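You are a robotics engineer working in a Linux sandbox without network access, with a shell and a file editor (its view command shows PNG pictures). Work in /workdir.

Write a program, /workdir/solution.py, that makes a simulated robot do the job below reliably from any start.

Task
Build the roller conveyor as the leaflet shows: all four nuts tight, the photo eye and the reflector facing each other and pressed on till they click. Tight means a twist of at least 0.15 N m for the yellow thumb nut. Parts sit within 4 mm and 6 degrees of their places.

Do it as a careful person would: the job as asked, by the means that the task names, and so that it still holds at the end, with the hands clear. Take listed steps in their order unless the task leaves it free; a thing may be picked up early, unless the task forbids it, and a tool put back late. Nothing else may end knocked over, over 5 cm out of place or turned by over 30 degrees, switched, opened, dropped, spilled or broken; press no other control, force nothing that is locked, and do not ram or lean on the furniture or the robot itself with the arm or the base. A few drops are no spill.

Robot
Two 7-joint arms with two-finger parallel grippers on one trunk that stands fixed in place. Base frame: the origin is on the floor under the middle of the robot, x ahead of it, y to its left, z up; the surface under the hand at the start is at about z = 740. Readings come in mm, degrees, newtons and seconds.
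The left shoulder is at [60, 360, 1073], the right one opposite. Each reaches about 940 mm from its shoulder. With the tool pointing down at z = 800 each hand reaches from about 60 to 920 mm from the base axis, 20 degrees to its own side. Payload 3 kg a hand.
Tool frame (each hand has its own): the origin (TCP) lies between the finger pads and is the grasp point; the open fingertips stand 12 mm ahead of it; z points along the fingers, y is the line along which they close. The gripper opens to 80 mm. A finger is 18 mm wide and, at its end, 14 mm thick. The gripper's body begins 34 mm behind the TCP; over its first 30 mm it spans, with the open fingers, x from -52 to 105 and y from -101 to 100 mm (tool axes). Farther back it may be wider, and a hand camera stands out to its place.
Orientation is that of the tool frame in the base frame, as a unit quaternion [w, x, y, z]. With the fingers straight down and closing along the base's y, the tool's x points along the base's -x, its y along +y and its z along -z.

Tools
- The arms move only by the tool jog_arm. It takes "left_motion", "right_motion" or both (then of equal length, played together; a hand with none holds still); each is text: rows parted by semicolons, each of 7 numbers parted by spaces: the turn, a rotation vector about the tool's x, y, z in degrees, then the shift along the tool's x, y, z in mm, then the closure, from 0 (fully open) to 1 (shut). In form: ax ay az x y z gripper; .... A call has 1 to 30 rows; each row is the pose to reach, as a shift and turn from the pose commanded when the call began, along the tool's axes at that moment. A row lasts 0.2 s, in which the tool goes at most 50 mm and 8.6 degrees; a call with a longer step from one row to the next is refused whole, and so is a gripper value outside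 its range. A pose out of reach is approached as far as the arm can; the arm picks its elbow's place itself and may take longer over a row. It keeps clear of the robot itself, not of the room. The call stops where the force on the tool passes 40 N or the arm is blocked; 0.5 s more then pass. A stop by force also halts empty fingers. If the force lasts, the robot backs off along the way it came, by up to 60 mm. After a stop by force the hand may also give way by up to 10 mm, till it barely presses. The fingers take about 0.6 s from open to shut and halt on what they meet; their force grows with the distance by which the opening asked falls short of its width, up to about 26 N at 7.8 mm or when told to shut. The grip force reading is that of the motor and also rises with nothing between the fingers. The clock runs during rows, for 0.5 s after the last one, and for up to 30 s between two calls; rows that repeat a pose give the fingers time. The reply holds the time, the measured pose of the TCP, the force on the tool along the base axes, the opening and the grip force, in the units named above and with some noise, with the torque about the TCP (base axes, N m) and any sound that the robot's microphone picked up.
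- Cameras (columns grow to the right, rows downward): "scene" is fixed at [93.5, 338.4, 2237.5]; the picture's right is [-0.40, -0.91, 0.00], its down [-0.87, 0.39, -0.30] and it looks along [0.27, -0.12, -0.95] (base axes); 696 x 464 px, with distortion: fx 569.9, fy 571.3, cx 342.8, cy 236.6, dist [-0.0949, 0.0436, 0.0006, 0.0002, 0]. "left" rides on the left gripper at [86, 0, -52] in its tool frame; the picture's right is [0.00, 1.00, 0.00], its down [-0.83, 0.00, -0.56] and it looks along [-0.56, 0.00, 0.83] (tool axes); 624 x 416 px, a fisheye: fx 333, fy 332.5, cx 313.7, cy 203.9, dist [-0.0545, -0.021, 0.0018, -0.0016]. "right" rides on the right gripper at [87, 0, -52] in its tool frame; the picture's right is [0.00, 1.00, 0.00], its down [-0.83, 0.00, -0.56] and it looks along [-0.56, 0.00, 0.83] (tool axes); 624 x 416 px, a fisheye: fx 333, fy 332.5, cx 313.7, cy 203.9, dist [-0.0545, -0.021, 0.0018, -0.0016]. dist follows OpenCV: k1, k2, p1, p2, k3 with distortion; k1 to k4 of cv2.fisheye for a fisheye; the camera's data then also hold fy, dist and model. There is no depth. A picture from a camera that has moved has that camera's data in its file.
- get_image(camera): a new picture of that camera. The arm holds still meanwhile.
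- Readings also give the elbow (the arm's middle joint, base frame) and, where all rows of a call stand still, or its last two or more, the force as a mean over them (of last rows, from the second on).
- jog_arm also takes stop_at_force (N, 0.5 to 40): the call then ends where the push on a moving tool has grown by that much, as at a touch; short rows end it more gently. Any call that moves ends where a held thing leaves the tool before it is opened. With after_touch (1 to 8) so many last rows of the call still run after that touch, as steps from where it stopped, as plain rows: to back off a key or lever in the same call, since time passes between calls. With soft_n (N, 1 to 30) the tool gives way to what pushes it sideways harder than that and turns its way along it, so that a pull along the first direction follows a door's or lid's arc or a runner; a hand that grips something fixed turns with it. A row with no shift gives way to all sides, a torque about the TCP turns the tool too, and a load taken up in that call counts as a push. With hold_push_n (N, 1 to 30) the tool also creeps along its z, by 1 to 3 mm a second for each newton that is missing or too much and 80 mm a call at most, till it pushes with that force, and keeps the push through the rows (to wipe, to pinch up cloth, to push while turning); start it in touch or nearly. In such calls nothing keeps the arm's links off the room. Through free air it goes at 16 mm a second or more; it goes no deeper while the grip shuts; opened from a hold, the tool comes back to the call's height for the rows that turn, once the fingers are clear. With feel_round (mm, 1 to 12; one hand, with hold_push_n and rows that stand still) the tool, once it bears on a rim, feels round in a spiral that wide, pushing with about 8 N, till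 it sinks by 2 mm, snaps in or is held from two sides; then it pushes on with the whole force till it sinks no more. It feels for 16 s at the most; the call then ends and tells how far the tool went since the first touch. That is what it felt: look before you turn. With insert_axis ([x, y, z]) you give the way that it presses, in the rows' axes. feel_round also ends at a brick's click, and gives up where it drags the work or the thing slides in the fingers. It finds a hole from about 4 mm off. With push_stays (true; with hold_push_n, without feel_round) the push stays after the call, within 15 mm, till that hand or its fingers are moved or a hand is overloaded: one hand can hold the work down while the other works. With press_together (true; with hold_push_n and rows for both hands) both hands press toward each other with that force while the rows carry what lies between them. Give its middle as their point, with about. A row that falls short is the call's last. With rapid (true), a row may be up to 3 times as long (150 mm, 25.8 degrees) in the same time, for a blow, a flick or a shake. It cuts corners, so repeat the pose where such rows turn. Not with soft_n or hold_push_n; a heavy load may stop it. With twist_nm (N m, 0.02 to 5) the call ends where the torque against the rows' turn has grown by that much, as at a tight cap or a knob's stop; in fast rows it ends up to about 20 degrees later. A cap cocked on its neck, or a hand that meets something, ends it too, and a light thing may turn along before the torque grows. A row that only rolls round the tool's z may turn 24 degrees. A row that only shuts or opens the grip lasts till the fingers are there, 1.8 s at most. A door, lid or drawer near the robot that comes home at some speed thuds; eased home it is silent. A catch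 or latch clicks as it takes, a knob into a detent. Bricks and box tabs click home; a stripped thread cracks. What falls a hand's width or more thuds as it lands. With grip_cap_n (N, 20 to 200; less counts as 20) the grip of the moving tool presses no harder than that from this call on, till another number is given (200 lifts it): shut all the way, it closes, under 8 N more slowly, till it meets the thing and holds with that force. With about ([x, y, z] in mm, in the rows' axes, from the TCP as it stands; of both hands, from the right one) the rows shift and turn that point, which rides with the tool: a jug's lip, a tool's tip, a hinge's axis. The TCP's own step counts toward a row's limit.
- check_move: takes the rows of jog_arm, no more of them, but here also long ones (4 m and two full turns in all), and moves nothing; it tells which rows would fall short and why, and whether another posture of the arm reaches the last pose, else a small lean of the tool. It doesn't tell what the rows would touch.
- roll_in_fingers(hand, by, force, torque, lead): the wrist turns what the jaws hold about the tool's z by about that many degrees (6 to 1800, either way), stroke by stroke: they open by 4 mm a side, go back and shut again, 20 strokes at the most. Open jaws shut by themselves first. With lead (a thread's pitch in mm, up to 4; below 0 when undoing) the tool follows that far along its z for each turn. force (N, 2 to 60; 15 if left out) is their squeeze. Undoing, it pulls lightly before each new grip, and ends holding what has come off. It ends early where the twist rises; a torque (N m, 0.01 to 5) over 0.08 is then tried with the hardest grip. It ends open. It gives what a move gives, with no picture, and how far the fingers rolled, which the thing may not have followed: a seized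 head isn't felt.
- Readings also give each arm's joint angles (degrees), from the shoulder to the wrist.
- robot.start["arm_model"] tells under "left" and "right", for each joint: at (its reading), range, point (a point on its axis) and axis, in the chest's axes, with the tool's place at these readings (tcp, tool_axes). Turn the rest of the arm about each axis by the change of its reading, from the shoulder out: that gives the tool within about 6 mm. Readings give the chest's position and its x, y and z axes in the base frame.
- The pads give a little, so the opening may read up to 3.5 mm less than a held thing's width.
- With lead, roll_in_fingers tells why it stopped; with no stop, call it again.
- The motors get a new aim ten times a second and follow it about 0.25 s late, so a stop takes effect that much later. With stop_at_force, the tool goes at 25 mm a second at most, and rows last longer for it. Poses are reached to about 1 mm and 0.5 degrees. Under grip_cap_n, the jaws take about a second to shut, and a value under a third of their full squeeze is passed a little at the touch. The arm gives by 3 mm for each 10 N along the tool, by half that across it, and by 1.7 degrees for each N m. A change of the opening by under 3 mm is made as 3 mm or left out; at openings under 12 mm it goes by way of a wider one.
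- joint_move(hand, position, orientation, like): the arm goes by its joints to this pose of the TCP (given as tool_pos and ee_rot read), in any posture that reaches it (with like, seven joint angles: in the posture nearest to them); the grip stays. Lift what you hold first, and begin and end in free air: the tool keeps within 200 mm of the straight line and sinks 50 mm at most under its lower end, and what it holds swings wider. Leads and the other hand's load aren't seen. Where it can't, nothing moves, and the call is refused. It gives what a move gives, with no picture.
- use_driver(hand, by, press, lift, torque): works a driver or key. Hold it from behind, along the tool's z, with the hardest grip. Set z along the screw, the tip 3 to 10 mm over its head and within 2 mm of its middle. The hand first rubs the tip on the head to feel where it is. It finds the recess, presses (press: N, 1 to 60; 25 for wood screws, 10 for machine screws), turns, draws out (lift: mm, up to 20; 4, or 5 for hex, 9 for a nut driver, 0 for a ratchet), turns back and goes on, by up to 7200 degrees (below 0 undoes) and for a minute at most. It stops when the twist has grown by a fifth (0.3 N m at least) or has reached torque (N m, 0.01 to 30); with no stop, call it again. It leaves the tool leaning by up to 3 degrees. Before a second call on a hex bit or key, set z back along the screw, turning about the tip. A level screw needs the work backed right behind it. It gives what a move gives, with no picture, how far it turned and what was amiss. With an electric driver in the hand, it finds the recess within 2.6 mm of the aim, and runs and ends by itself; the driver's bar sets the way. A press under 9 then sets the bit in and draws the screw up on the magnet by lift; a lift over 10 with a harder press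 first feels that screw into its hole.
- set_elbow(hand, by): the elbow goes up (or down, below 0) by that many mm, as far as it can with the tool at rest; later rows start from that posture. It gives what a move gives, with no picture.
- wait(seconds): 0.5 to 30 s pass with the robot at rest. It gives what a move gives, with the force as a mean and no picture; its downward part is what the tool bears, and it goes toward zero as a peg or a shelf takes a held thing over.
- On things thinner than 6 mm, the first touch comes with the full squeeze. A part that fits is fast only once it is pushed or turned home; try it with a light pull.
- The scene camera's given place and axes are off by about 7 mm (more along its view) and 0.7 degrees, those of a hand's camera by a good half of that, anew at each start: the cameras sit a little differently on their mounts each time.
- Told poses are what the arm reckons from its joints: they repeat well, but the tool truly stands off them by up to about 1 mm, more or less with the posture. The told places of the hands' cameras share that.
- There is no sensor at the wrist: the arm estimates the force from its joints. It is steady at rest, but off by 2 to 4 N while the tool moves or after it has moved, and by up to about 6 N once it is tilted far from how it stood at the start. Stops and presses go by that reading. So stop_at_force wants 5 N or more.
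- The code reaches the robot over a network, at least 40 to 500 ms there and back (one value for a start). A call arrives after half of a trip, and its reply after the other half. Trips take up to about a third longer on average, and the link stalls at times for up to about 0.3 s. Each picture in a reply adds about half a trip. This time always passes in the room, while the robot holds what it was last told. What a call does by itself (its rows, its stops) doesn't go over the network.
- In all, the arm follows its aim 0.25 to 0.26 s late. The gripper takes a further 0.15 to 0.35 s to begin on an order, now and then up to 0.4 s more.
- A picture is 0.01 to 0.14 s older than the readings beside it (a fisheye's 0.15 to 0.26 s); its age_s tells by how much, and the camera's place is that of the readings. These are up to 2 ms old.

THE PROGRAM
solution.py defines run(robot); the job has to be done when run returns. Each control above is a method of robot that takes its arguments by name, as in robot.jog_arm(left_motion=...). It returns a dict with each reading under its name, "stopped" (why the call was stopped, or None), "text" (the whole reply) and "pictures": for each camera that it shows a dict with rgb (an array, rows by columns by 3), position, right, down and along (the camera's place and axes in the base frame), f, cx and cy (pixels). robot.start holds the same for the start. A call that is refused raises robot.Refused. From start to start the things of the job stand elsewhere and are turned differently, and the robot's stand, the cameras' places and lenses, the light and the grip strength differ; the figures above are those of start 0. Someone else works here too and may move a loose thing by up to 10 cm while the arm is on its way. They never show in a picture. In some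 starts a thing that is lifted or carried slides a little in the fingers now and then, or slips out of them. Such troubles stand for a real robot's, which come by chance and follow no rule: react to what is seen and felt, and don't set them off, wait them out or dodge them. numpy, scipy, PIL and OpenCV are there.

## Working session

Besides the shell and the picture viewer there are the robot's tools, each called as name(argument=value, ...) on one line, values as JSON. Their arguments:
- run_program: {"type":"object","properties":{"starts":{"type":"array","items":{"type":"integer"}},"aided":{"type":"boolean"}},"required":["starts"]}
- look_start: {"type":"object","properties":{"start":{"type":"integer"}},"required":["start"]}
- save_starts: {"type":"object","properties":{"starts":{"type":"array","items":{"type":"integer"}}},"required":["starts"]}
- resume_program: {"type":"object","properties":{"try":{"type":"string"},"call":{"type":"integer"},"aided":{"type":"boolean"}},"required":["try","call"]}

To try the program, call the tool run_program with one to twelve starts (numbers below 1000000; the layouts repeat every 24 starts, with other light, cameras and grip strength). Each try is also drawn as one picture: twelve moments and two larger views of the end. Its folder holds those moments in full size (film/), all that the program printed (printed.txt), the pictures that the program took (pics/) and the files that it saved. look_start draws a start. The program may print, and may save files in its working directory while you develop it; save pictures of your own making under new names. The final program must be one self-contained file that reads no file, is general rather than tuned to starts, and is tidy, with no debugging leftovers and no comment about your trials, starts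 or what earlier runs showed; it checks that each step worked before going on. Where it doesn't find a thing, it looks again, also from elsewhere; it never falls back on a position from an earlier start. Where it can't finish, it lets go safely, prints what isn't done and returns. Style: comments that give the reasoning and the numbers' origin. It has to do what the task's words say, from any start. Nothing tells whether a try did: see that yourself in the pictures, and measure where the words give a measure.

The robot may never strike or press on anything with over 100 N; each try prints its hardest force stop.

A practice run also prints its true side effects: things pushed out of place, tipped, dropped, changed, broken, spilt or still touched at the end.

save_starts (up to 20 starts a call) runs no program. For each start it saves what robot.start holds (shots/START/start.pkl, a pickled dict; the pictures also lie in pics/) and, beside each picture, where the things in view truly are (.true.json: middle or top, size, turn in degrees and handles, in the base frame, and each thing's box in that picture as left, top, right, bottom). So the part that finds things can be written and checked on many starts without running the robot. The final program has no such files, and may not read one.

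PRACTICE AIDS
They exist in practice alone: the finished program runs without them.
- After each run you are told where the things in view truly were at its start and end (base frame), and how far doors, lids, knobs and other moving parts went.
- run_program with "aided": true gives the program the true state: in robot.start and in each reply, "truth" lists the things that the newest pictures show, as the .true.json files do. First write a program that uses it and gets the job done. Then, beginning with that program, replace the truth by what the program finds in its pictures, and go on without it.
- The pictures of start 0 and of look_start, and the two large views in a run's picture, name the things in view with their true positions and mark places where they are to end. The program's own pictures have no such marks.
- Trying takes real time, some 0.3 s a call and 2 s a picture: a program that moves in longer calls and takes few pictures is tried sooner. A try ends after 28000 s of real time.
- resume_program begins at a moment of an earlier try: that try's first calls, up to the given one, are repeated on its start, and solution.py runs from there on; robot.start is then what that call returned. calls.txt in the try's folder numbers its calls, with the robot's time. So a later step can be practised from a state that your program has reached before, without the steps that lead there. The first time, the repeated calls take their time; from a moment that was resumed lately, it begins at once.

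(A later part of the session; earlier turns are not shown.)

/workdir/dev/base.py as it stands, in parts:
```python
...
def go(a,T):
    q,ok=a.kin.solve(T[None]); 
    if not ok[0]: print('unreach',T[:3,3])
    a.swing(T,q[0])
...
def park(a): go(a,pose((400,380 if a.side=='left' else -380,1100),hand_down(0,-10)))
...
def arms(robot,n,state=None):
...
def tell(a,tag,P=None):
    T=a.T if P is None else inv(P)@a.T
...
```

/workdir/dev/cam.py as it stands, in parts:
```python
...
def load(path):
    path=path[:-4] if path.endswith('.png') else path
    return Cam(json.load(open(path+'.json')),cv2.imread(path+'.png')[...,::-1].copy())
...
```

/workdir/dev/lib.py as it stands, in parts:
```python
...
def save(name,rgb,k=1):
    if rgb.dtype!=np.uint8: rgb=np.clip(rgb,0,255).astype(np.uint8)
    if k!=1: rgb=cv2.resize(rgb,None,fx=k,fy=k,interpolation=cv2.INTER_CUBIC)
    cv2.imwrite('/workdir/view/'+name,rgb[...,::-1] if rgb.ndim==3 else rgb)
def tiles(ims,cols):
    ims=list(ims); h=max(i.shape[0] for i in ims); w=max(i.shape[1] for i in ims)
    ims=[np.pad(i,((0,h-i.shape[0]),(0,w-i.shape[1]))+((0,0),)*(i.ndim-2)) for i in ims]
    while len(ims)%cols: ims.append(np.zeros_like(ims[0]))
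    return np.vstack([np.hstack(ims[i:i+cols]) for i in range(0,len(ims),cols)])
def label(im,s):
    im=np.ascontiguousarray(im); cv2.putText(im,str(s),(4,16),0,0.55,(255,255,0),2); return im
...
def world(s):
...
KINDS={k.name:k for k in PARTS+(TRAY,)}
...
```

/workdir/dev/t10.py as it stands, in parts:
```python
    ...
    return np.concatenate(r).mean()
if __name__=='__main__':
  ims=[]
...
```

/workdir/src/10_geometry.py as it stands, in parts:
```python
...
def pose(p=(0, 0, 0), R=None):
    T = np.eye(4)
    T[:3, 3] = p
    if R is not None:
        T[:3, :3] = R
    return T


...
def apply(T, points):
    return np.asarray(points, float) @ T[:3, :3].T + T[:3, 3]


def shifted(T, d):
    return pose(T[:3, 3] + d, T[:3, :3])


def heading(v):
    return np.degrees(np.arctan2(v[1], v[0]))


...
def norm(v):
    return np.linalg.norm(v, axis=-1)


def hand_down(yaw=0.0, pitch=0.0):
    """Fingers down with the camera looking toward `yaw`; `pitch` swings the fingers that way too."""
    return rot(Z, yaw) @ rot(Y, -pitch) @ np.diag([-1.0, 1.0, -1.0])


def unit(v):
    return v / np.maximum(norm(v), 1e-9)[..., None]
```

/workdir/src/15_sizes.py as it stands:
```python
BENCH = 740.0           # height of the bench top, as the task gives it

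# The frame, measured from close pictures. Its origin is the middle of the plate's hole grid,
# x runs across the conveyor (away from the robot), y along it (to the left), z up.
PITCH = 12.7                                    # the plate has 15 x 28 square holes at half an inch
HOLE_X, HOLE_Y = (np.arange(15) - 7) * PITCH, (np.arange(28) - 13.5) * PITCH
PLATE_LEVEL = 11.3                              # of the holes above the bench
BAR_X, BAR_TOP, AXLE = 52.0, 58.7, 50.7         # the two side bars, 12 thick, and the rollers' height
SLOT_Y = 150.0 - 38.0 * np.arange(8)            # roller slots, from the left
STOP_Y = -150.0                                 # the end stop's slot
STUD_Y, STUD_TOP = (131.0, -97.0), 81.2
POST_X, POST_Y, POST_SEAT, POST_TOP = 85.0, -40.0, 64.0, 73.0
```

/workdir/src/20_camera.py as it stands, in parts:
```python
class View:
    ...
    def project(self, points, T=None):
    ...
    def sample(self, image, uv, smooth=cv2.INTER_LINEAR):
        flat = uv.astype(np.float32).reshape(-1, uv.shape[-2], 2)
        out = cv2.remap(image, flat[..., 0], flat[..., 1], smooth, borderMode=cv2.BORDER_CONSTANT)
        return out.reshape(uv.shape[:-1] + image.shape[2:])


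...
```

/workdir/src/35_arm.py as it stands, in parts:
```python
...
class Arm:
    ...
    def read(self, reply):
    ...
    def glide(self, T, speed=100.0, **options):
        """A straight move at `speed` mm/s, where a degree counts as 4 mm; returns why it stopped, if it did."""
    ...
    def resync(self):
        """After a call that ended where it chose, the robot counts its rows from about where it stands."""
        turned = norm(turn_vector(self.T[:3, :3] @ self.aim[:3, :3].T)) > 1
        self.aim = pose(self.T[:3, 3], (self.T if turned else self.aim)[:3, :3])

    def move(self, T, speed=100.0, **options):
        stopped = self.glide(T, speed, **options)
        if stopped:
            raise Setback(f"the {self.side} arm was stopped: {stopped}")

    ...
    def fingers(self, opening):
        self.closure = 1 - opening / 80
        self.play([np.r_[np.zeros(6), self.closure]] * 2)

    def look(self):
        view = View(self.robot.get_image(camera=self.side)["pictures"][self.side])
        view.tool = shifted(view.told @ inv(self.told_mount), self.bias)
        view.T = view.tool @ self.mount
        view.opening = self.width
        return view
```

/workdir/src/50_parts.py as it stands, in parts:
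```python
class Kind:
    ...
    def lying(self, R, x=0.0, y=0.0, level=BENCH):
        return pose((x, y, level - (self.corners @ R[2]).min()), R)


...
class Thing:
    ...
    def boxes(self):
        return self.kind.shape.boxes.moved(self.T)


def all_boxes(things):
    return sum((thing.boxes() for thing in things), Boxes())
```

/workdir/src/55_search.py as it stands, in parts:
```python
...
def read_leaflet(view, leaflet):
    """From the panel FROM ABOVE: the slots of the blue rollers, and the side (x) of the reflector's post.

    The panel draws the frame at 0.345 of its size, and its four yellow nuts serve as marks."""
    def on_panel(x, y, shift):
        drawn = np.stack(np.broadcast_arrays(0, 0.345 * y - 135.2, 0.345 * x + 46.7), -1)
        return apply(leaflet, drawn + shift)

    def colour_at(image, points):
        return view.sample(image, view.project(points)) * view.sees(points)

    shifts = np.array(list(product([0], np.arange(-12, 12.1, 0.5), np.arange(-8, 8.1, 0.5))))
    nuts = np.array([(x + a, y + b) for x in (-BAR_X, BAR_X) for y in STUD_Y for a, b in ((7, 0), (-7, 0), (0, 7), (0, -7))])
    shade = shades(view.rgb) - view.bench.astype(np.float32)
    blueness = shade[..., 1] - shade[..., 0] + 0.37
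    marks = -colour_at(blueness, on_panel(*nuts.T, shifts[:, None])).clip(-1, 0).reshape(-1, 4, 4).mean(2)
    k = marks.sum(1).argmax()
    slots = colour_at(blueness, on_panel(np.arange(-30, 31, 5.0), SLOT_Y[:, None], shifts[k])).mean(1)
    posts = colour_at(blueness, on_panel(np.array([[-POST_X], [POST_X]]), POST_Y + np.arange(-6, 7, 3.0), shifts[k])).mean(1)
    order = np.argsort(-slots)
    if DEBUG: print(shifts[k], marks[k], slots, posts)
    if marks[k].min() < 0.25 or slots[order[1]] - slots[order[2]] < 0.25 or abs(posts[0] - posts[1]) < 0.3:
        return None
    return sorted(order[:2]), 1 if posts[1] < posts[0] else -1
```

```bash
cd /workdir; cat dev/base.py dev/survey_prog.py; cat solution.py; cat shots/0/pics/*scene*.true.json | head -c 5000
```

```text
import glob,pickle,time
for f in sorted(glob.glob('/workdir/src/[0-9]*.py')): exec(compile(open(f).read(),f,'exec'))
np.set_printoptions(suppress=True,precision=2,linewidth=170)
def six(T): return np.r_[T[:3,3],turn_vector(T[:3,:3])]
CAM=np.array([86,0,-52.])
def go(a,T):
    q,ok=a.kin.solve(T[None]); 
    if not ok[0]: print('unreach',T[:3,3])
    a.swing(T,q[0])
def camgo(a,c,yaw,pitch):
    R=hand_down(yaw,pitch); go(a,pose(np.array(c)-R@CAM,R))
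def park(a): go(a,pose((400,380 if a.side=='left' else -380,1100),hand_down(0,-10)))
def calibrate(a,c):
    V=[]
    sg=1 if a.side=='left' else -1
    camgo(a,(c[0]-40,c[1]+20*sg,1020),0,-22); V.append(a.look())
    for yaw in (-70,0,70):
        go(a,pose((c[0]-40,c[1]+20*sg,950),hand_down(yaw))); V.append(a.look())
    camgo(a,(c[0]-210,c[1],960),0,18); V.append(a.look())
    P,E=fit_mount([(v.T,find_plate(v)[0]) for v in V])
    a.mount=a.mount@E
    return P
class Resumed:
    def __init__(s,robot,n):
        s.r=robot; s.start=dict(pickle.load(open(f'/workdir/shots/{n}/start.pkl','rb')))
    def __getattr__(s,k): return getattr(s.r,k)
def arms(robot,n,state=None):
    r=Resumed(robot,n); A=[Arm(r,s) for s in ('left','right')]
    if state:
        st=pickle.load(open(state,'rb'))
        for a in A: a.mount,a.bias=st[a.side]
        o=robot.wait(seconds=0.5)
        for a in A: a.read(o); a.aim=a.T.copy(); a.closure=0 if a.width>78 else 1-a.width/80
        return A[0],A[1],st['plate']
    return A
def tell(a,tag,P=None):
    T=a.T if P is None else inv(P)@a.T
    t=a.reply['text']; extra=[l for l in t.split('\n') if l and not l.startswith(('left_','right_','t:','chest','stopped')) and 'joints allow' not in l]
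    print(tag,T[:3,3],'F',a.force,'M',np.array(a.reply[a.side+'_moment']),'w',a.width,'g',a.reply[a.side+'_grasp_force'],'t',a.reply['t'],'|',(a.reply['stopped'] or '')[:110],'|',' '.join(extra)[:300])
def local(a,P):
    v=a.look(); Q,n=register(v,P)
    print('  reg',n,None if Q is None else six(inv(P)@Q))
    return (P if Q is None else Q),v

def pick(a,G,opening=50,up=110):
    go(a,shifted(G,up*Z)); a.fingers(opening); a.look()
    a.move(shifted(G,25*Z)); a.glide(G,50,stop_at_force=10); tell(a,'down')
    a.fingers(0); tell(a,'shut'); a.look(); a.move(shifted(G,160*Z))
import pickle
for f in ('10_geometry','15_sizes','20_camera','30_kin','40_plate'): exec(open(f'/workdir/src/{f}.py').read())
CAM=np.array([86,0,-52.])
def quat(R): x,y,z,w=Rotation.from_matrix(R).as_quat(); return [w,x,y,z]
def run(robot):
    st=robot.start
    chest=pose(st['chest position'],np.array(st['chest axes']).T)
    K={s:Kinematics(st['arm_model'][s],chest) for s in ('left','right')}
    log=[]
    def go(s,T):
        q,ok=K[s].solve(T[None])
        o=robot.joint_move(hand=s,position=T[:3,3].tolist(),orientation=quat(T[:3,:3]),like=q[0].tolist())
        if o['stopped'] or not ok[0]: print(s,ok,o['stopped'])
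    def shot(s,c,yaw,pitch,n=1):
        R=hand_down(yaw,pitch); go(s,pose(np.array(c)-R@CAM,R))
        for i in range(n):
            o=robot.get_image(camera=s); log.append((s,o))
    go('right',pose((400,-350,1100),hand_down(0,-10)))
    shot('left',(350,370,1160),0,-22)
    shot('left',(600,370,1160),0,-20)
    shot('left',(590,30,1160),0,-18)
    P,sc=find_plate(View(log[-1][1]['pictures']['left'])); c=P[:3,3]
    def calib(s,sg):
        for yaw in (-70,0,70):
            R=hand_down(yaw); shot(s,np.array([c[0]-40,c[1]+20*sg,950])+R@CAM,yaw,0)
        shot(s,(c[0]-210,c[1],960),0,18)
        shot(s,(c[0]-40,c[1]+60*sg,1020),0,-22)
    calib('left',1)
    go('left',pose((400,380,1100),hand_down(0,-10)))
    shot('right',(350,-330,1160),0,-22)
    shot('right',(600,-330,1160),0,-20)
    shot('right',(380,0,1160),0,-22)
    calib('right',-1)
    shot('right',(c[0]+10,c[1]-60,1030),0,-3)
    pickle.dump(log,open('survey.pkl','wb'))
exec(open('/workdir/dev/base.py').read())
def run(robot):
    L,R,P=arms(robot,0,'/workdir/dev/state0.pkl')
    L.move(shifted(L.aim,100*Z)); park(L)
    a=R
    F=pose((397.3,-172.5,763.1),rot(Z,-85.9))
    G=F@pose((0,0,17),hand_down(0))
    pick(a,G,44)
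    def place(Q): return Q@pose((0,STOP_Y,47.7+12.5))@inv(F)@G
    S=place(P); go(a,shifted(S,80*Z)); a.move(shifted(S,18*Z)); Q,v=local(a,P); S=place(Q)
    a.settle(shifted(S,18*Z)); tell(a,'over',Q); print(six(inv(S)@a.T))
    a.glide(shifted(a.aim,-30*Z),25,stop_at_force=6); tell(a,'in',Q); print(six(inv(S)@a.T)); a.look()
    a.glide(shifted(a.aim,-10*Z),10,stop_at_force=15); tell(a,'in2',Q)
    a.fingers(30); tell(a,'rel',Q); a.move(shifted(a.aim,90*Z)); a.look()
    for name,F,g,goal in (('eye',pose((328.6,-79.4,751.5),rot(Z,26)@np.array([[0,0,1],[-1,0,0],[0,-1,0.]])),(2,-4.5,9),pose((-POST_X,POST_Y,POST_SEAT+21))),
                          ('refl',pose((420.7,-324.7,751.5),rot(Z,88.9)@np.array([[0,0,1],[1,0,0],[0,1,0.]])),(0.5,4.5,9),pose((POST_X,POST_Y,POST_SEAT+21),rot(Z,180)))):
        g=pose(g,goal[:3,:3].T@hand_down(90,45)); G=F@g
        go(a,shifted(G,130*Z)); a.fingers(50); a.look(); a.move(shifted(G,25*Z)); a.look(); a.glide(G,50,stop_at_force=10); tell(a,'down')
        a.fingers(0); tell(a,'shut'); a.look(); a.move(shifted(G,220*Z))
        S=P@goal@g; go(a,shifted(S,120*Z)); a.move(shifted(S,50*Z)); Q,v=local(a,P);a.move(shifted(S,15*Z)); Q,v=local(a,P); S=Q@goal@g
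        a.settle(shifted(S,15*Z)); tell(a,'over',Q); print(a.T[:3,3]-S[:3,3])
        for f in (6,10,15,25):
            a.glide(shifted(a.aim,-22*Z),15,stop_at_force=f); tell(a,f'in{f}',Q); print(a.T[:3,3]-S[:3,3]); a.look()
            if 'click' in a.reply['text']: break
        a.fingers(a.width+9); tell(a,'rel',Q); a.move(shifted(a.aim,100*Z)); a.look()
{"time_s": 0.0, "things": [{"name": "grey roller", "centre": [755.0, 474.0, 751.0], "size": [22.0, 114.0, 22.0], "yaw": 166.0, "tilt": 0, "foot_top_z": [740.0, 762.0], "box": [180, 197, 221, 209]}, {"name": "grey roller", "centre": [534.0, -408.0, 751.0], "size": [22.0, 114.0, 22.0], "yaw": 159.0, "tilt": 0, "foot_top_z": [740.0, 762.0], "box": [498, 151, 538, 159]}, {"name": "grey roller", "centre": [626.0, 326.0, 759.0], "size": [22.0, 114.0, 22.0], "yaw": -90.0, "tilt": 4, "foot_top_z": [748.0, 771.0]}, {"name": "grey roller", "centre": [541.0, 483.0, 751.0], "size": [22.0, 114.0, 22.0], "yaw": -25.0, "tilt": 81, "foot_top_z": [738.0, 763.0], "box": [202, 269, 238, 279]}, {"name": "grey roller", "centre": [597.0, -150.0, 759.0], "size": [22.0, 114.0, 22.0], "yaw": -88.0, "tilt": 3, "foot_top_z": [747.0, 771.0], "box": [418, 151, 439, 185]}, {"name": "blue roller", "centre": [595.0, 391.0, 759.0], "size": [22.0, 114.0, 22.0], "yaw": -90.0, "tilt": 3, "foot_top_z": [747.0, 771.0]}, {"name": "grey roller", "centre": [480.0, -199.0, 751.0], "size": [22.0, 114.0, 22.0], "yaw": -143.0, "tilt": 0, "foot_top_z": [740.0, 762.0], "box": [452, 185, 472, 215]}, {"name": "blue roller", "centre": [761.0, -308.0, 751.0], "size": [22.0, 114.0, 22.0], "yaw": 16.0, "tilt": 0, "foot_top_z": [740.0, 762.0]}, {"name": "white guide rail", "centre": [319.0, 144.0, 748.0], "size": [296.0, 14.0, 16.0], "yaw": -91.0, "tilt": 0, "foot_top_z":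 [740.0, 756.0], "box": [348, 276, 426, 313]}, {"name": "white guide rail", "centre": [437.0, 62.0, 748.0], "size": [296.0, 14.0, 16.0], "yaw": -92.0, "tilt": 0, "foot_top_z": [740.0, 756.0], "box": [339, 227, 434, 268]}, {"name": "red end stop", "centre": [397.0, -172.0, 764.0], "size": [20.0, 116.0, 48.0], "yaw": -176.0, "tilt": 0, "foot_top_z": [740.0, 788.0], "box": [449, 213, 488, 239]}, {"name": "yellow thumb nut", "centre": [471.0, 257.0, 748.0], "size": [26.0, 24.0, 16.0], "yaw": 10.0, "tilt": 0, "foot_top_z": [740.0, 756.0]}, {"name": "yellow thumb nut", "centre": [394.0, 300.0, 748.0], "size": [26.0, 24.0, 16.0], "yaw": -38.0, "tilt": 0, "foot_top_z": [740.0, 756.0], "box": [303, 292, 313, 303]}, {"name": "yellow thumb nut", "centre": [431.0, 448.0, 748.0], "size": [26.0, 24.0, 16.0], "yaw": 47.0, "tilt": 0, "foot_top_z": [740.0, 756.0], "box": [245, 302, 256, 312]}, {"name": "yellow thumb nut", "centre": [373.0, 177.0, 748.0], "size": [26.0, 24.0, 16.0], "yaw": -38.0, "tilt": 0, "foot_top_z": [740.0, 756.0], "box": [350, 281, 359, 292]}, {"name": "black photo eye", "centre": [329.0, -81.0, 752.0], "size": [24.0, 28.0, 42.0], "yaw": 20.0, "tilt": 90, "foot_top_z": [740.0, 764.0], "box": [439, 255, 458, 273]}]}
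```

View /workdir/start0/pics/000_scene.png

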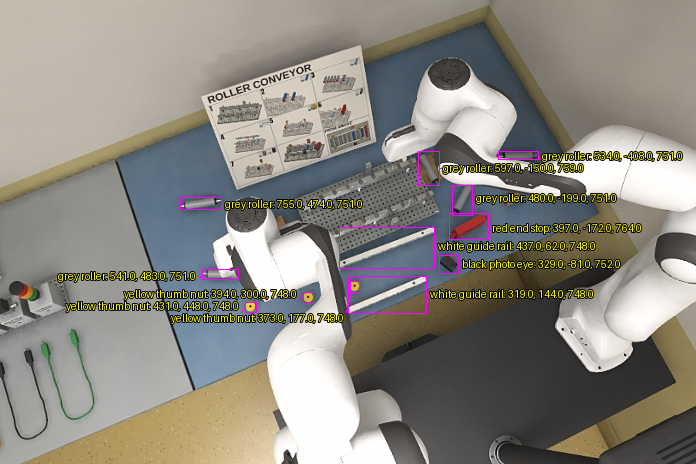

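```bash
cd /workdir; cat > dev/v1.py <<'EOF'
exec(open('/workdir/dev/lib.py').read())
V,P=world(0)
v=V[16]
W=pickle.load(open('/workdir/dev/worlds.pkl','rb'))
L=W[0][1]
pts=apply(L,np.stack(np.broadcast_arrays(0,-np.arange(-215,215,0.4)[None,:],np.arange(300,-5,-0.4)[:,None]),-1))
save('leaf.png',v.sample(v.rgb,v.project(pts),cv2.INTER_CUBIC))
save('surv.png',tiles([V[k].rgb[::-1,::-1] for k in (0,1,2,8,9,10)],2))
EOF
python dev/v1.py; ls view | head -80
```

```text
a.png
b.png
leaf.png
sc0.png
sc1.png
surv.png
```

View /workdir/view/surv.png

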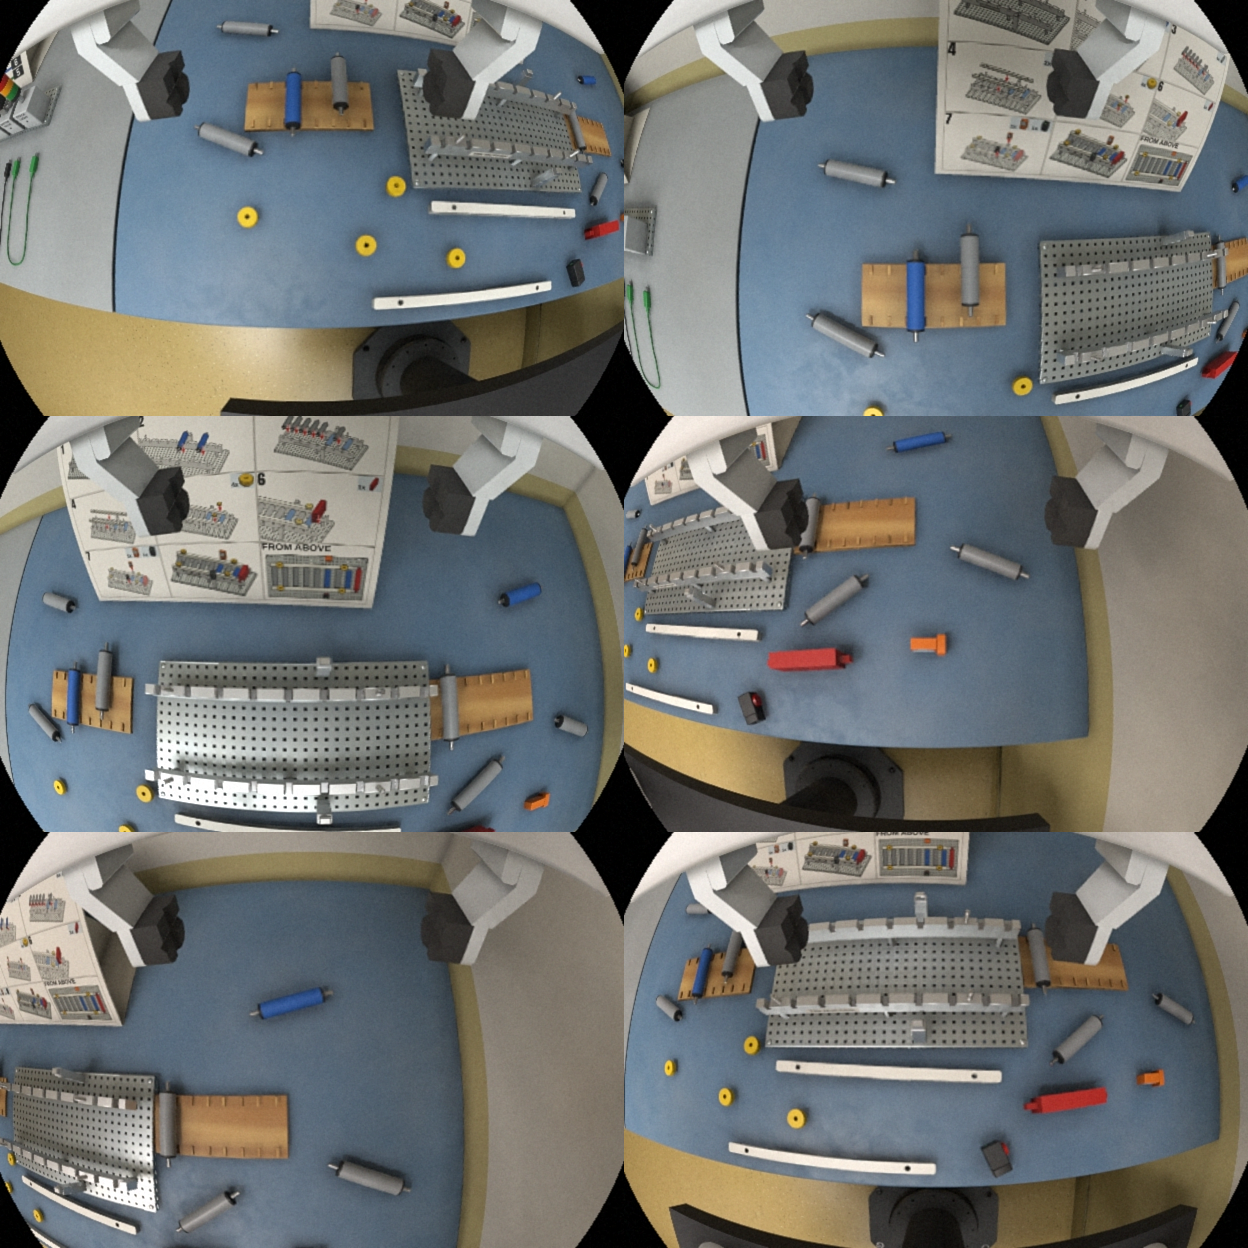

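View /workdir/view/leaf.png

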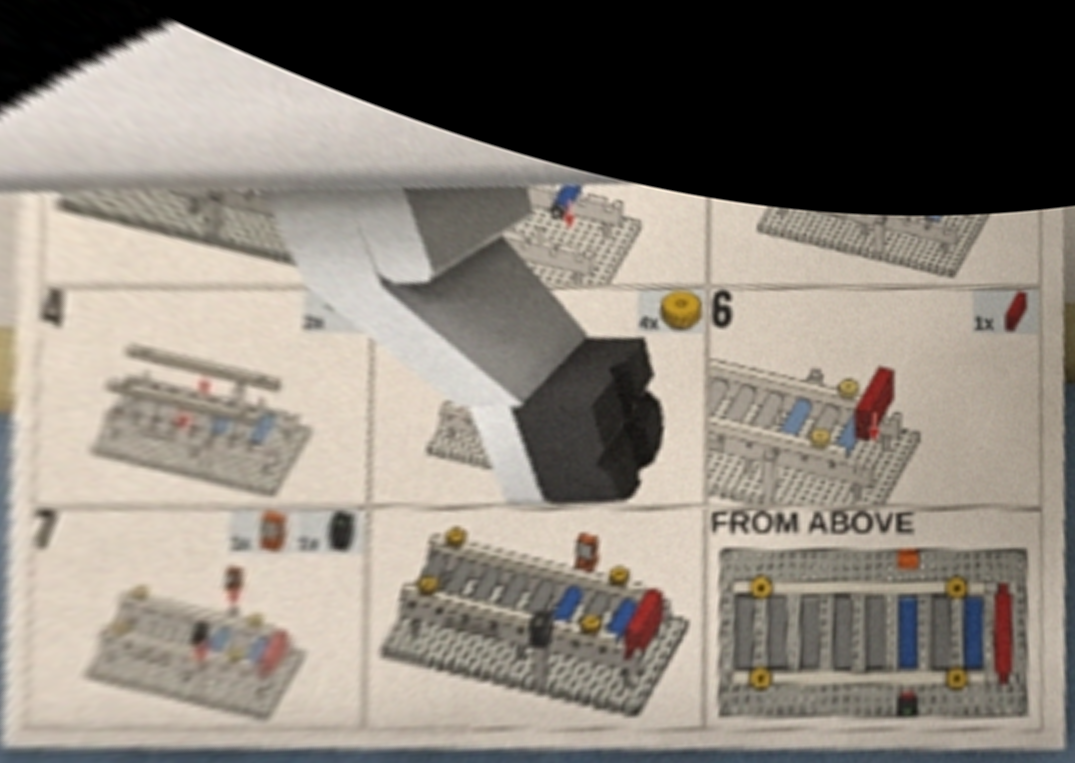

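```bash
cd /workdir; cat > src/25_solids.py <<'EOF'
class Boxes:
    """A set of boxes, each a pose and three half sizes: what a hand may hit and what hides things."""

    def __init__(self, items=()):
        self.items = list(items)

    def __add__(self, other):
        return Boxes(self.items + other.items)

    @cached_property
    def arrays(self):
        return np.array([B for B, _ in self.items]).reshape(-1, 4, 4), np.array([h for _, h in self.items]).reshape(-1, 3)

    def moved(self, T):
        return Boxes((T @ B, half) for B, half in self.items)

    def near(self, point, reach):
        B, half = self.arrays
        outside = np.abs(np.einsum("kj,kji->ki", point - B[:, :3, 3], B[:, :3, :3])) - half
        return Boxes(item for item, d in zip(self.items, norm(np.maximum(outside, 0))) if d < reach)

    def gap(self, points):
        """The distance from each point to the nearest box, below zero inside one."""
        nearest = np.full(points.shape[:-1], 1e3, np.float32)
        for B, half in self.items:
            d = np.abs((points - B[:3, 3]) @ B[:3, :3]) - half
            nearest = np.minimum(nearest, norm(np.maximum(d, 0)) + np.minimum(d.max(-1), 0))
        return nearest

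    def clearance(self, poses, obstacles, enough=20.0):
        """How far these boxes keep from the obstacles at each of the poses, by separating axes."""
        least = np.full(len(poses), enough)
        if not len(poses):
            return least
        A, mine = self.arrays
        A = poses[:, None] @ A
        middle = A[..., :3, 3].mean((0, 1))
        for B, half in obstacles.near(middle, (norm(A[..., :3, 3] - middle) + norm(mine)).max() + enough).items:
            t = (A[..., :3, 3] - B[:3, 3]) @ B[:3, :3]
            n, m = np.nonzero(norm(np.maximum(np.abs(t) - half, 0)) - norm(mine) < least[:, None])
            R = A[n, m, :3, :3].transpose(0, 2, 1) @ B[:3, :3]
            axes = np.concatenate([np.broadcast_to(np.eye(3), R.shape), R] + [np.cross(e, R) for e in (X, Y, Z)], 1)
            apart = (np.abs(axes @ t[n, m, :, None]) - np.abs(axes @ R.transpose(0, 2, 1)) @ mine[m, :, None])[..., 0]
            apart = (apart - np.abs(axes) @ half - 1e-3) / (norm(axes) + 1e-6)
            np.minimum.at(least, n, apart.max(1))
        return least

    def hide(self, eye, points, grow=0.0):
        """Whether the line of sight to each point passes through a box."""
        rays = (points - eye).reshape(-1, 3)
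        directions, hidden = unit(rays), np.zeros(len(rays), bool)
        for B, half in self.items:
            middle, radius = B[:3, 3] - eye, norm(half + grow)
            toward = np.flatnonzero(directions @ middle > np.sqrt(norm(middle) ** 2 - radius ** 2)
                                    if norm(middle) > radius else ~hidden)
            if len(toward):
                start, step = -middle @ B[:3, :3], rays[toward] @ B[:3, :3] + 1e-9
                a, b = (-half - grow - start) / step, (half + grow - start) / step
                enter, leave = np.minimum(a, b).max(-1), np.maximum(a, b).min(-1)
                hidden[toward] |= (enter < leave) & (leave > 0) & (enter < 1)
        return hidden.reshape(points.shape[:-1])


def box(xs, ys, zs):
    spans = np.array([xs, ys, zs], float)
    return pose(spans.mean(1)), np.abs(spans[:, 1] - spans[:, 0]) / 2


def frame_boxes():
    items = [box((-95.5, 95.5), (-178, 178), (-PLATE_LEVEL, 0.5))]
    for s in (-1, 1):
        items.append(box((46 * s, 58 * s), (-166, 166), (28.7, BAR_TOP)))
        items.append(box((79 * s, 91 * s), (POST_Y - 8, POST_Y + 8), (0, POST_TOP)))
        items += [box((49 * s, 55 * s), (y - 3, y + 3), (BAR_TOP, STUD_TOP)) for y in STUD_Y]
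        items += [box((47 * s, 57 * s), (y - 5, y + 5), (0, 28.7)) for y in (-152, 0, 152)]
    return Boxes(items)


def leaflet_boxes(T):
    """The sheet, and behind it the prop that it leans on."""
    prop = Boxes([box((20, 195), (-211, 211), (0, 35)), box((110, 195), (-211, 211), (0, 205))])
    return Boxes([box((0, 3), (-211, 211), (0, 297))]).moved(T) + prop.moved(T @ pose(R=rot(Y, -LEAFLET_LEAN)))


def hand_boxes(opening):
    """The hand in its tool frame. The pads are exact; body, camera and wrist carry 2 to 5 mm of margin."""
    items = [box((-23, 23), (-103, 103), (-52, -32)), box((-34, 34), (-103, 103), (-107, -50)),
             box((-55, -20), (-20, 20), (-80, -39)), box((20, 111), (-18, 18), (-82, -41)),
             box((-48, 48), (-48, 48), (-215, -105))]
    for s in (-1, 1):
        y = opening / 2
        items += [box((-9, 9), (s * y, s * (y + 14)), (-7, 12)),
                  box((-11, 11), (s * y, s * (y + 20)), (-17, -7)),
                  box((-11, 11), (s * y, s * (y + 27)), (-34, -17))]
    return Boxes(items)


def hand_screens(opening):
    """The fingers and the hand's body as its own camera sees them, a little enlarged."""
    items = [box((-25, 25), (-105, 105), (-110, -32))]
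    for s in (-1, 1):
        y = opening / 2
        items += [box((-10.5, 10.5), (s * (y - 0.5), s * (y + 16)), (-9, 13.5)),
                  box((-12, 12), (s * (y + 4), s * (y + 23)), (-20, -7)),
                  box((-12, 12), (s * (y - 2), s * (y + 30)), (-34, -20))]
    return Boxes(items)
EOF
cat >> src/15_sizes.py <<'EOF'
LEAFLET_LEAN = 28.3                             # degrees back from upright
EOF
cat > dev/top.py <<'EOF'
exec(open('/workdir/dev/lib.py').read())
W=pickle.load(open('/workdir/dev/worlds.pkl','rb'))
COL={'blue roller':(40,80,255),'grey roller':(150,150,150),'rail':(255,255,255),'nut':(255,220,0),'end stop':(255,0,0),'photo eye':(0,0,0),'reflector':(255,130,0),'tray':(190,140,80)}
def topview(P,L,th,k=0.33):
    im=np.full((int(720*k),int(1220*k),3),(70,110,140),np.uint8)
    def put(bx,c):
        for B,h in bx.items:
            p=apply(inv(P),apply(B,h*CORNERS)); uv=np.c_[610-p[:,1],430-p[:,0]]*k
            cv2.fillConvexPoly(im,cv2.convexHull((uv*8).astype(np.int32)),c,cv2.LINE_AA,3)
    f=frame_boxes().moved(P); put(Boxes(f.items[:1]),(110,120,110)); put(Boxes(f.items[1:]),(200,200,200)); put(leaflet_boxes(L),(220,215,200))
    for n,T in sorted(th,key=lambda t:t[0]!='tray'): put(KINDS[n].shape.boxes.moved(T),COL[n])
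    return im
if __name__=='__main__':
    save('a.png',tiles([label(np.pad(topview(*W[s]),((2,2),(2,2),(0,0))),f'{s} {W[s][0][0,3]:.0f},{W[s][0][1,3]:.0f}') for s in W],4))
EOF
python dev/top.py; python - <<'EOF'
exec(open('/workdir/dev/lib.py').read())
st=start(0); m=st['arm_model']['left']
for k in m: print(k,np.round(m[k],2).tolist())
EOF
```

```text
at [1.34, -23.93, -1.06, 149.88, -0.54, 54.04, 0.7]
range [[-164.0, 164.0], [-99.0, 99.0], [-164.0, 164.0], [6.0, 174.0], [-164.0, 164.0], [-33.0, 179.0], [-209.0, 119.0]]
point [[60.0, 360.0, 0.0], [60.0, 360.0, 0.0], [-68.1, 363.0, 288.8], [7.3, 362.8, 322.3], [366.5, 359.2, 163.6], [366.5, 359.2, 163.6], [454.5, 358.2, 56.6]]
axis [[0.0, 0.0, -1.0], [0.02, 1.0, 0.0], [0.41, -0.01, -0.91], [0.01, 1.0, -0.01], [-0.81, 0.01, 0.59], [0.01, 1.0, 0.0], [-0.0, -0.0, 1.0]]Traceback (most recent call last):
  File "<stdin>", line 3, in <module>
    return _wrapfunc(a, 'round', decimals=decimals, out=out)
    return _wrapit(obj, method, *args, **kwds)
    result = getattr(arr, method)(*args, **kwds)
numpy._core._exceptions._UFuncOutputCastingError: Cannot cast ufunc 'multiply' output from dtype('float64') to dtype('bool') with casting rule 'same_kind'
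```

View /workdir/view/a.png

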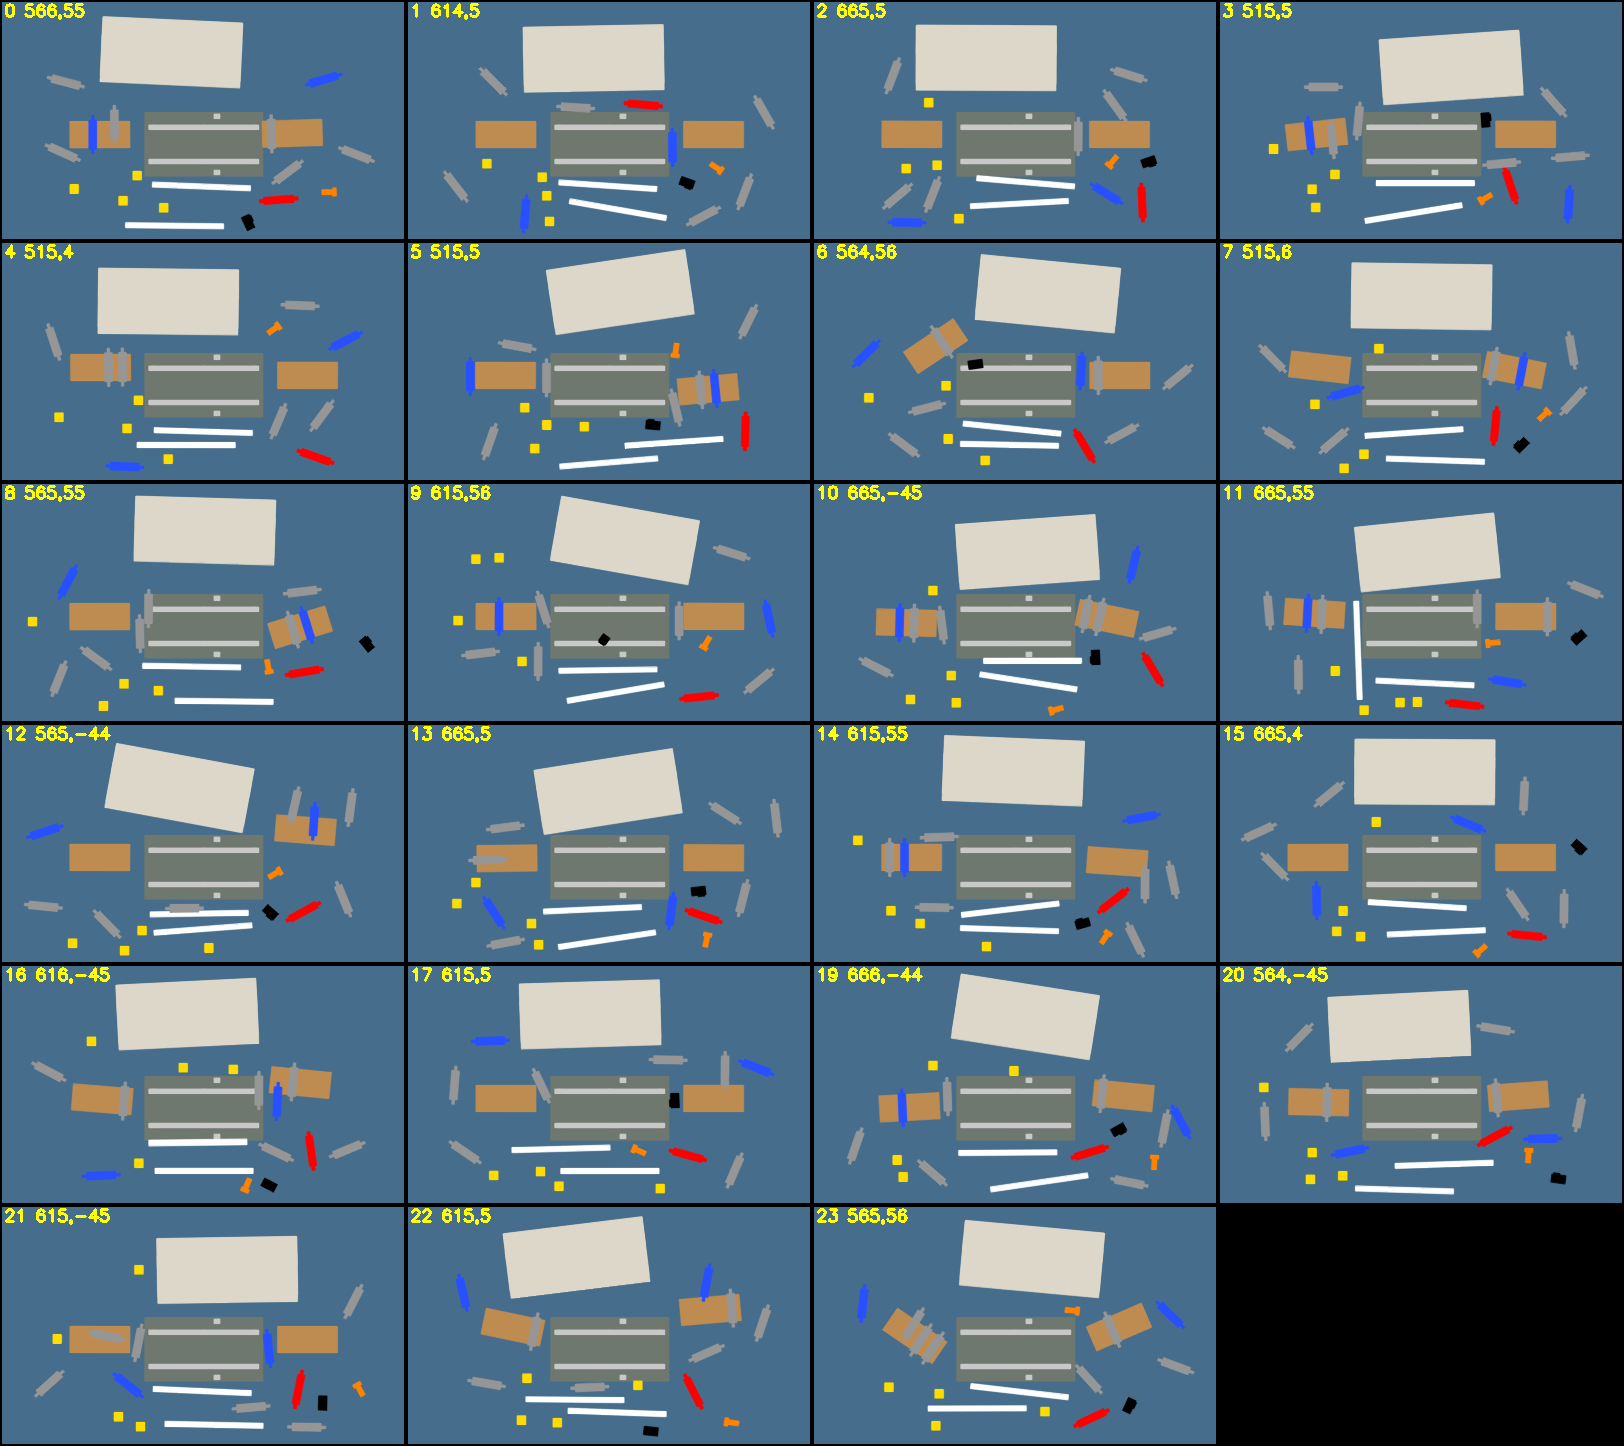

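```bash
cd /workdir; cat > dev/g1.py <<'EOF'
exec(open('/workdir/dev/top.py').read().split("if __name__")[0])
def grips(kind):
    G=[]
    if kind in ROLLERS:
        for s,p,up in product((0,-14,14,-28,28),(0,-15,15,-30,30,-45,45,-60,60),(4,7)): G.append((pose((s,0,up),hand_down(0,p)),22))
        S=[pose(R=rot(X,r)@rot(Z,f)) for r in (0,-8,8,-15,15) for f in (0,180)]
    elif kind is RAIL:
        for s,p in product((0,38,-38,76,-76,110,-110,135,-135),(0,-15,15,-30,30,-45,45,-60,60)): G.append((pose((s,0,9),hand_down(0,p)),14))
        S=[pose(R=rot(Z,f)) for f in (0,180)]
    elif kind is NUT:
        for p,up in product((0,-15,15,-30,30,-45,45,-60,60),(6,10)): G.append((pose((0,0,up),hand_down(0,p)),24.6))
        S=[pose(R=rot(Z,f)) for f in range(0,360,10)]
    elif kind is STOP:
        for s,p,up in product((0,-18,18,-35,35),(0,-15,15,-30,30,-45,45,-60,60),(17,25)): G.append((pose((s,0,up),hand_down(0,p)),20))
        S=[pose(R=rot(Z,f)) for f in (0,180)]
    else:
        for yaw,p,z,back in product((0,90,180,270),range(-180,180,15),(4.5,-4,12),(6.4,10)):
            w=24 if yaw%180==0 else 27.9 if kind is EYE else 23.6 if z<0 else 13.7
            G.append((pose((2 if kind is EYE and yaw%180 else 0,0,z),hand_down(yaw,p))@pose((0,0,-back)),w))
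        S=[np.eye(4)]
    return np.array([g for g,w in G]),np.array([w for g,w in G]),np.array(S)
GR={k:grips(k) for k in PARTS}
def best(kind,T,obs):
    G,w,S=GR[kind]
    H=(T@S[:,None]@G).reshape(-1,4,4); w=np.tile(w,len(S))
    keep=H[:,2,2]<-0.48; H,w=H[keep],w[keep]
    c=np.zeros(len(H))
    for x in set(w):
        m=w==x; hb=hand_boxes(x+6)
        c[m]=np.where(hb.clearance(H[m],Boxes([box((-2000,2000),(-2000,2000),(600,740))])+kind.shape.boxes.moved(T),3)>1,hb.clearance(H[m],obs),-9)
    lean=np.degrees(np.arccos(-H[:,2,2]))
    return [max(c[lean<=l],default=-9) for l in (1,31,46,61)]
if __name__=='__main__':
  for s,(P,L,th) in W.items():
    t0=time.time()
    th=[Thing(KINDS[n],T) for n,T in th]
    for t in th:
        if t.kind in ROLLERS and t.T[2,3]<755: t.T=t.kind.lying(rot(Z,heading(t.T[:3,0])),*t.T[:2,3])
    fixed=frame_boxes().moved(P)+leaflet_boxes(L)+all_boxes(t for t in th if t.kind is TRAY)
    out=[]
    for t in th:
        if t.kind is TRAY: continue
        b=best(t.kind,t.T,fixed+all_boxes(o for o in th if o is not t and o.kind is not TRAY))
        if b[2]<2:
            out.append(f"{t.kind.name}({','.join('%.0f'%v for v in apply(inv(P),t.T[:3,3])[:2])}) {b[2]:.0f}/{b[3]:.0f} alone {best(t.kind,t.T,fixed)[2]:.0f}")
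    print(s,'%.0fs'%(time.time()-t0),'; '.join(out),flush=True)
EOF
python dev/g1.py
```

```text
0 1s rail(-128,7) -9/-9 alone -9; grey roller(32,-205) 0/0 alone 0
1 1s rail(-126,6) -9/-9 alone -9; end stop(120,-102) -9/-9 alone -9; blue roller(-9,-190) -6/-6 alone -6; grey roller(112,103) -9/-9 alone -9
2 1s rail(-115,-30) -9/-9 alone -9; grey roller(24,-189) -6/-6 alone -6
3 1s rail(-118,-11) -9/-9 alone -9; grey roller(71,192) -6/-6 alone -6; photo eye(74,-193) -4/-4 alone -4
4 1s rail(-140,1) -9/-9 alone -9; grey roller(55,289) -4/-4 alone -4
5 1s blue roller(27,423) -4/-4 alone -4; grey roller(-67,-199) -1/-1 alone -1; grey roller(23,192) -6/-6 alone -6; photo eye(-121,-131) -9/-9 alone -9
6 1s rail(-131,11) -9/-9 alone -9; blue roller(44,-198) -7/-7 alone -7; photo eye(64,122) -9/-9 alone -9
7 1s rail(-143,23) -9/-9 alone 5; nut(111,130) 2/2 alone 2
8 1s rail(-122,37) -0/-0 alone -0; grey roller(-22,193) -6/-6 alone -6; grey roller(54,167) -8/-8 alone -8
9 1s rail(-133,6) -9/-9 alone -9; grey roller(17,-210) -2/-2 alone -2; grey roller(52,202) -2/-2 alone -2; photo eye(-39,16) -8/-8 alone -8
10 1s rail(-104,-51) -3/-3 alone -3; blue roller(12,352) -2/-2 alone -2; grey roller(4,224) -2/-2 alone -2; grey roller(37,-213) 1/1 alone 2; grey roller(29,-255) 0/0 alone 2
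11 1s grey roller(53,-168) -8/-8 alone -8
12 1s rail(-140,14) -9/-9 alone -9; grey roller(-124,59) -9/-9 alone -9
13 1s photo eye(-72,-269) 0/0 alone 20
14 1s rail(-127,17) -9/-9 alone -9; grey roller(30,382) 1/1 alone 3
15 1s rail(-115,14) -9/-9 alone -9; blue roller(131,-140) -9/-9 alone -9
16 1s rail(-103,18) -9/-9 alone -9; grey roller(54,-167) -8/-8 alone -8
17 1s reflector(-129,-88) -9/-9 alone -9; photo eye(23,-198) -2/-2 alone -2
19 1s rail(-134,24) -9/-9 alone -9; grey roller(35,207) 2/2 alone 2
20 1s nut(63,479) -9/-9 alone -9; grey roller(19,287) -2/-2 alone -2
21 1s rail(-126,5) -9/-9 alone -9; blue roller(3,-197) -6/-6 alone -6; grey roller(19,198) -4/-4 alone -4
22 1s nut(-109,-85) 1/1 alone 2; grey roller(-115,61) -9/-9 alone -9
23 1s rail(-128,-11) -9/-9 alone -9; reflector(118,-171) -9/-9 alone -9; grey roller(4,251) 2/2 alone 3/workdir/dev/g1.py:31: RuntimeWarning: invalid value encountered in arccos
  lean=np.degrees(np.arccos(-H[:,2,2]))
```

```bash
cd /workdir; cat > solution.py <<'EOF'
exec(open('/workdir/dev/base.py').read())
def drag(a,tag,top,R,d,opening,mode,f=5):
    G=pose(np.array(top)+12*Z,R)
    go(a,shifted(G,130*Z)); a.fingers(opening); a.move(shifted(G,8*Z)); a.look()
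    a.glide(shifted(G,-6*Z),15,stop_at_force=5); tell(a,tag+' touch')
    if mode=='hold':
        a.glide(shifted(a.aim,np.r_[d,0]),30,hold_push_n=f)
    else:
        a.glide(shifted(a.aim,-f*0.3*Z),30); tell(a,tag+' press')
        a.glide(shifted(a.aim,np.r_[d,0]),30)
    tell(a,tag+' dragged'); a.resync(); a.look(); a.move(shifted(a.aim,120*Z)); a.look()
def run(robot):
    L,R,P=arms(robot,0,'/workdir/dev/state0.pkl')
    park(R)
    drag(L,'rail',(437.5,62,756),hand_down(-2),(-35,0),70,'hold',6)
    drag(L,'rail2',(319,144,756),hand_down(-1),(-5,40),70,'pos',6)
    park(L)
    drag(R,'roller',(480,-199,762),hand_down(37),60*np.array([np.cos(np.radians(-53)),np.sin(np.radians(-53))]),0,'hold',5)
    drag(R,'roller2',(534-7*np.cos(np.radians(-21)),-408-7*np.sin(np.radians(-21)),762),hand_down(-21),-24*np.array([np.cos(np.radians(-21)),np.sin(np.radians(-21))])*-1,0,'hold',5)
    drag(R,'stop',(397.3,-172.5,786),hand_down(4),(3,-45),30,'hold',5)
    drag(R,'eye',(328.6,-79.4,763.5),hand_down(26),(0,-40),0,'hold',5)
    park(R)
EOF
```

```text
(no output)
```

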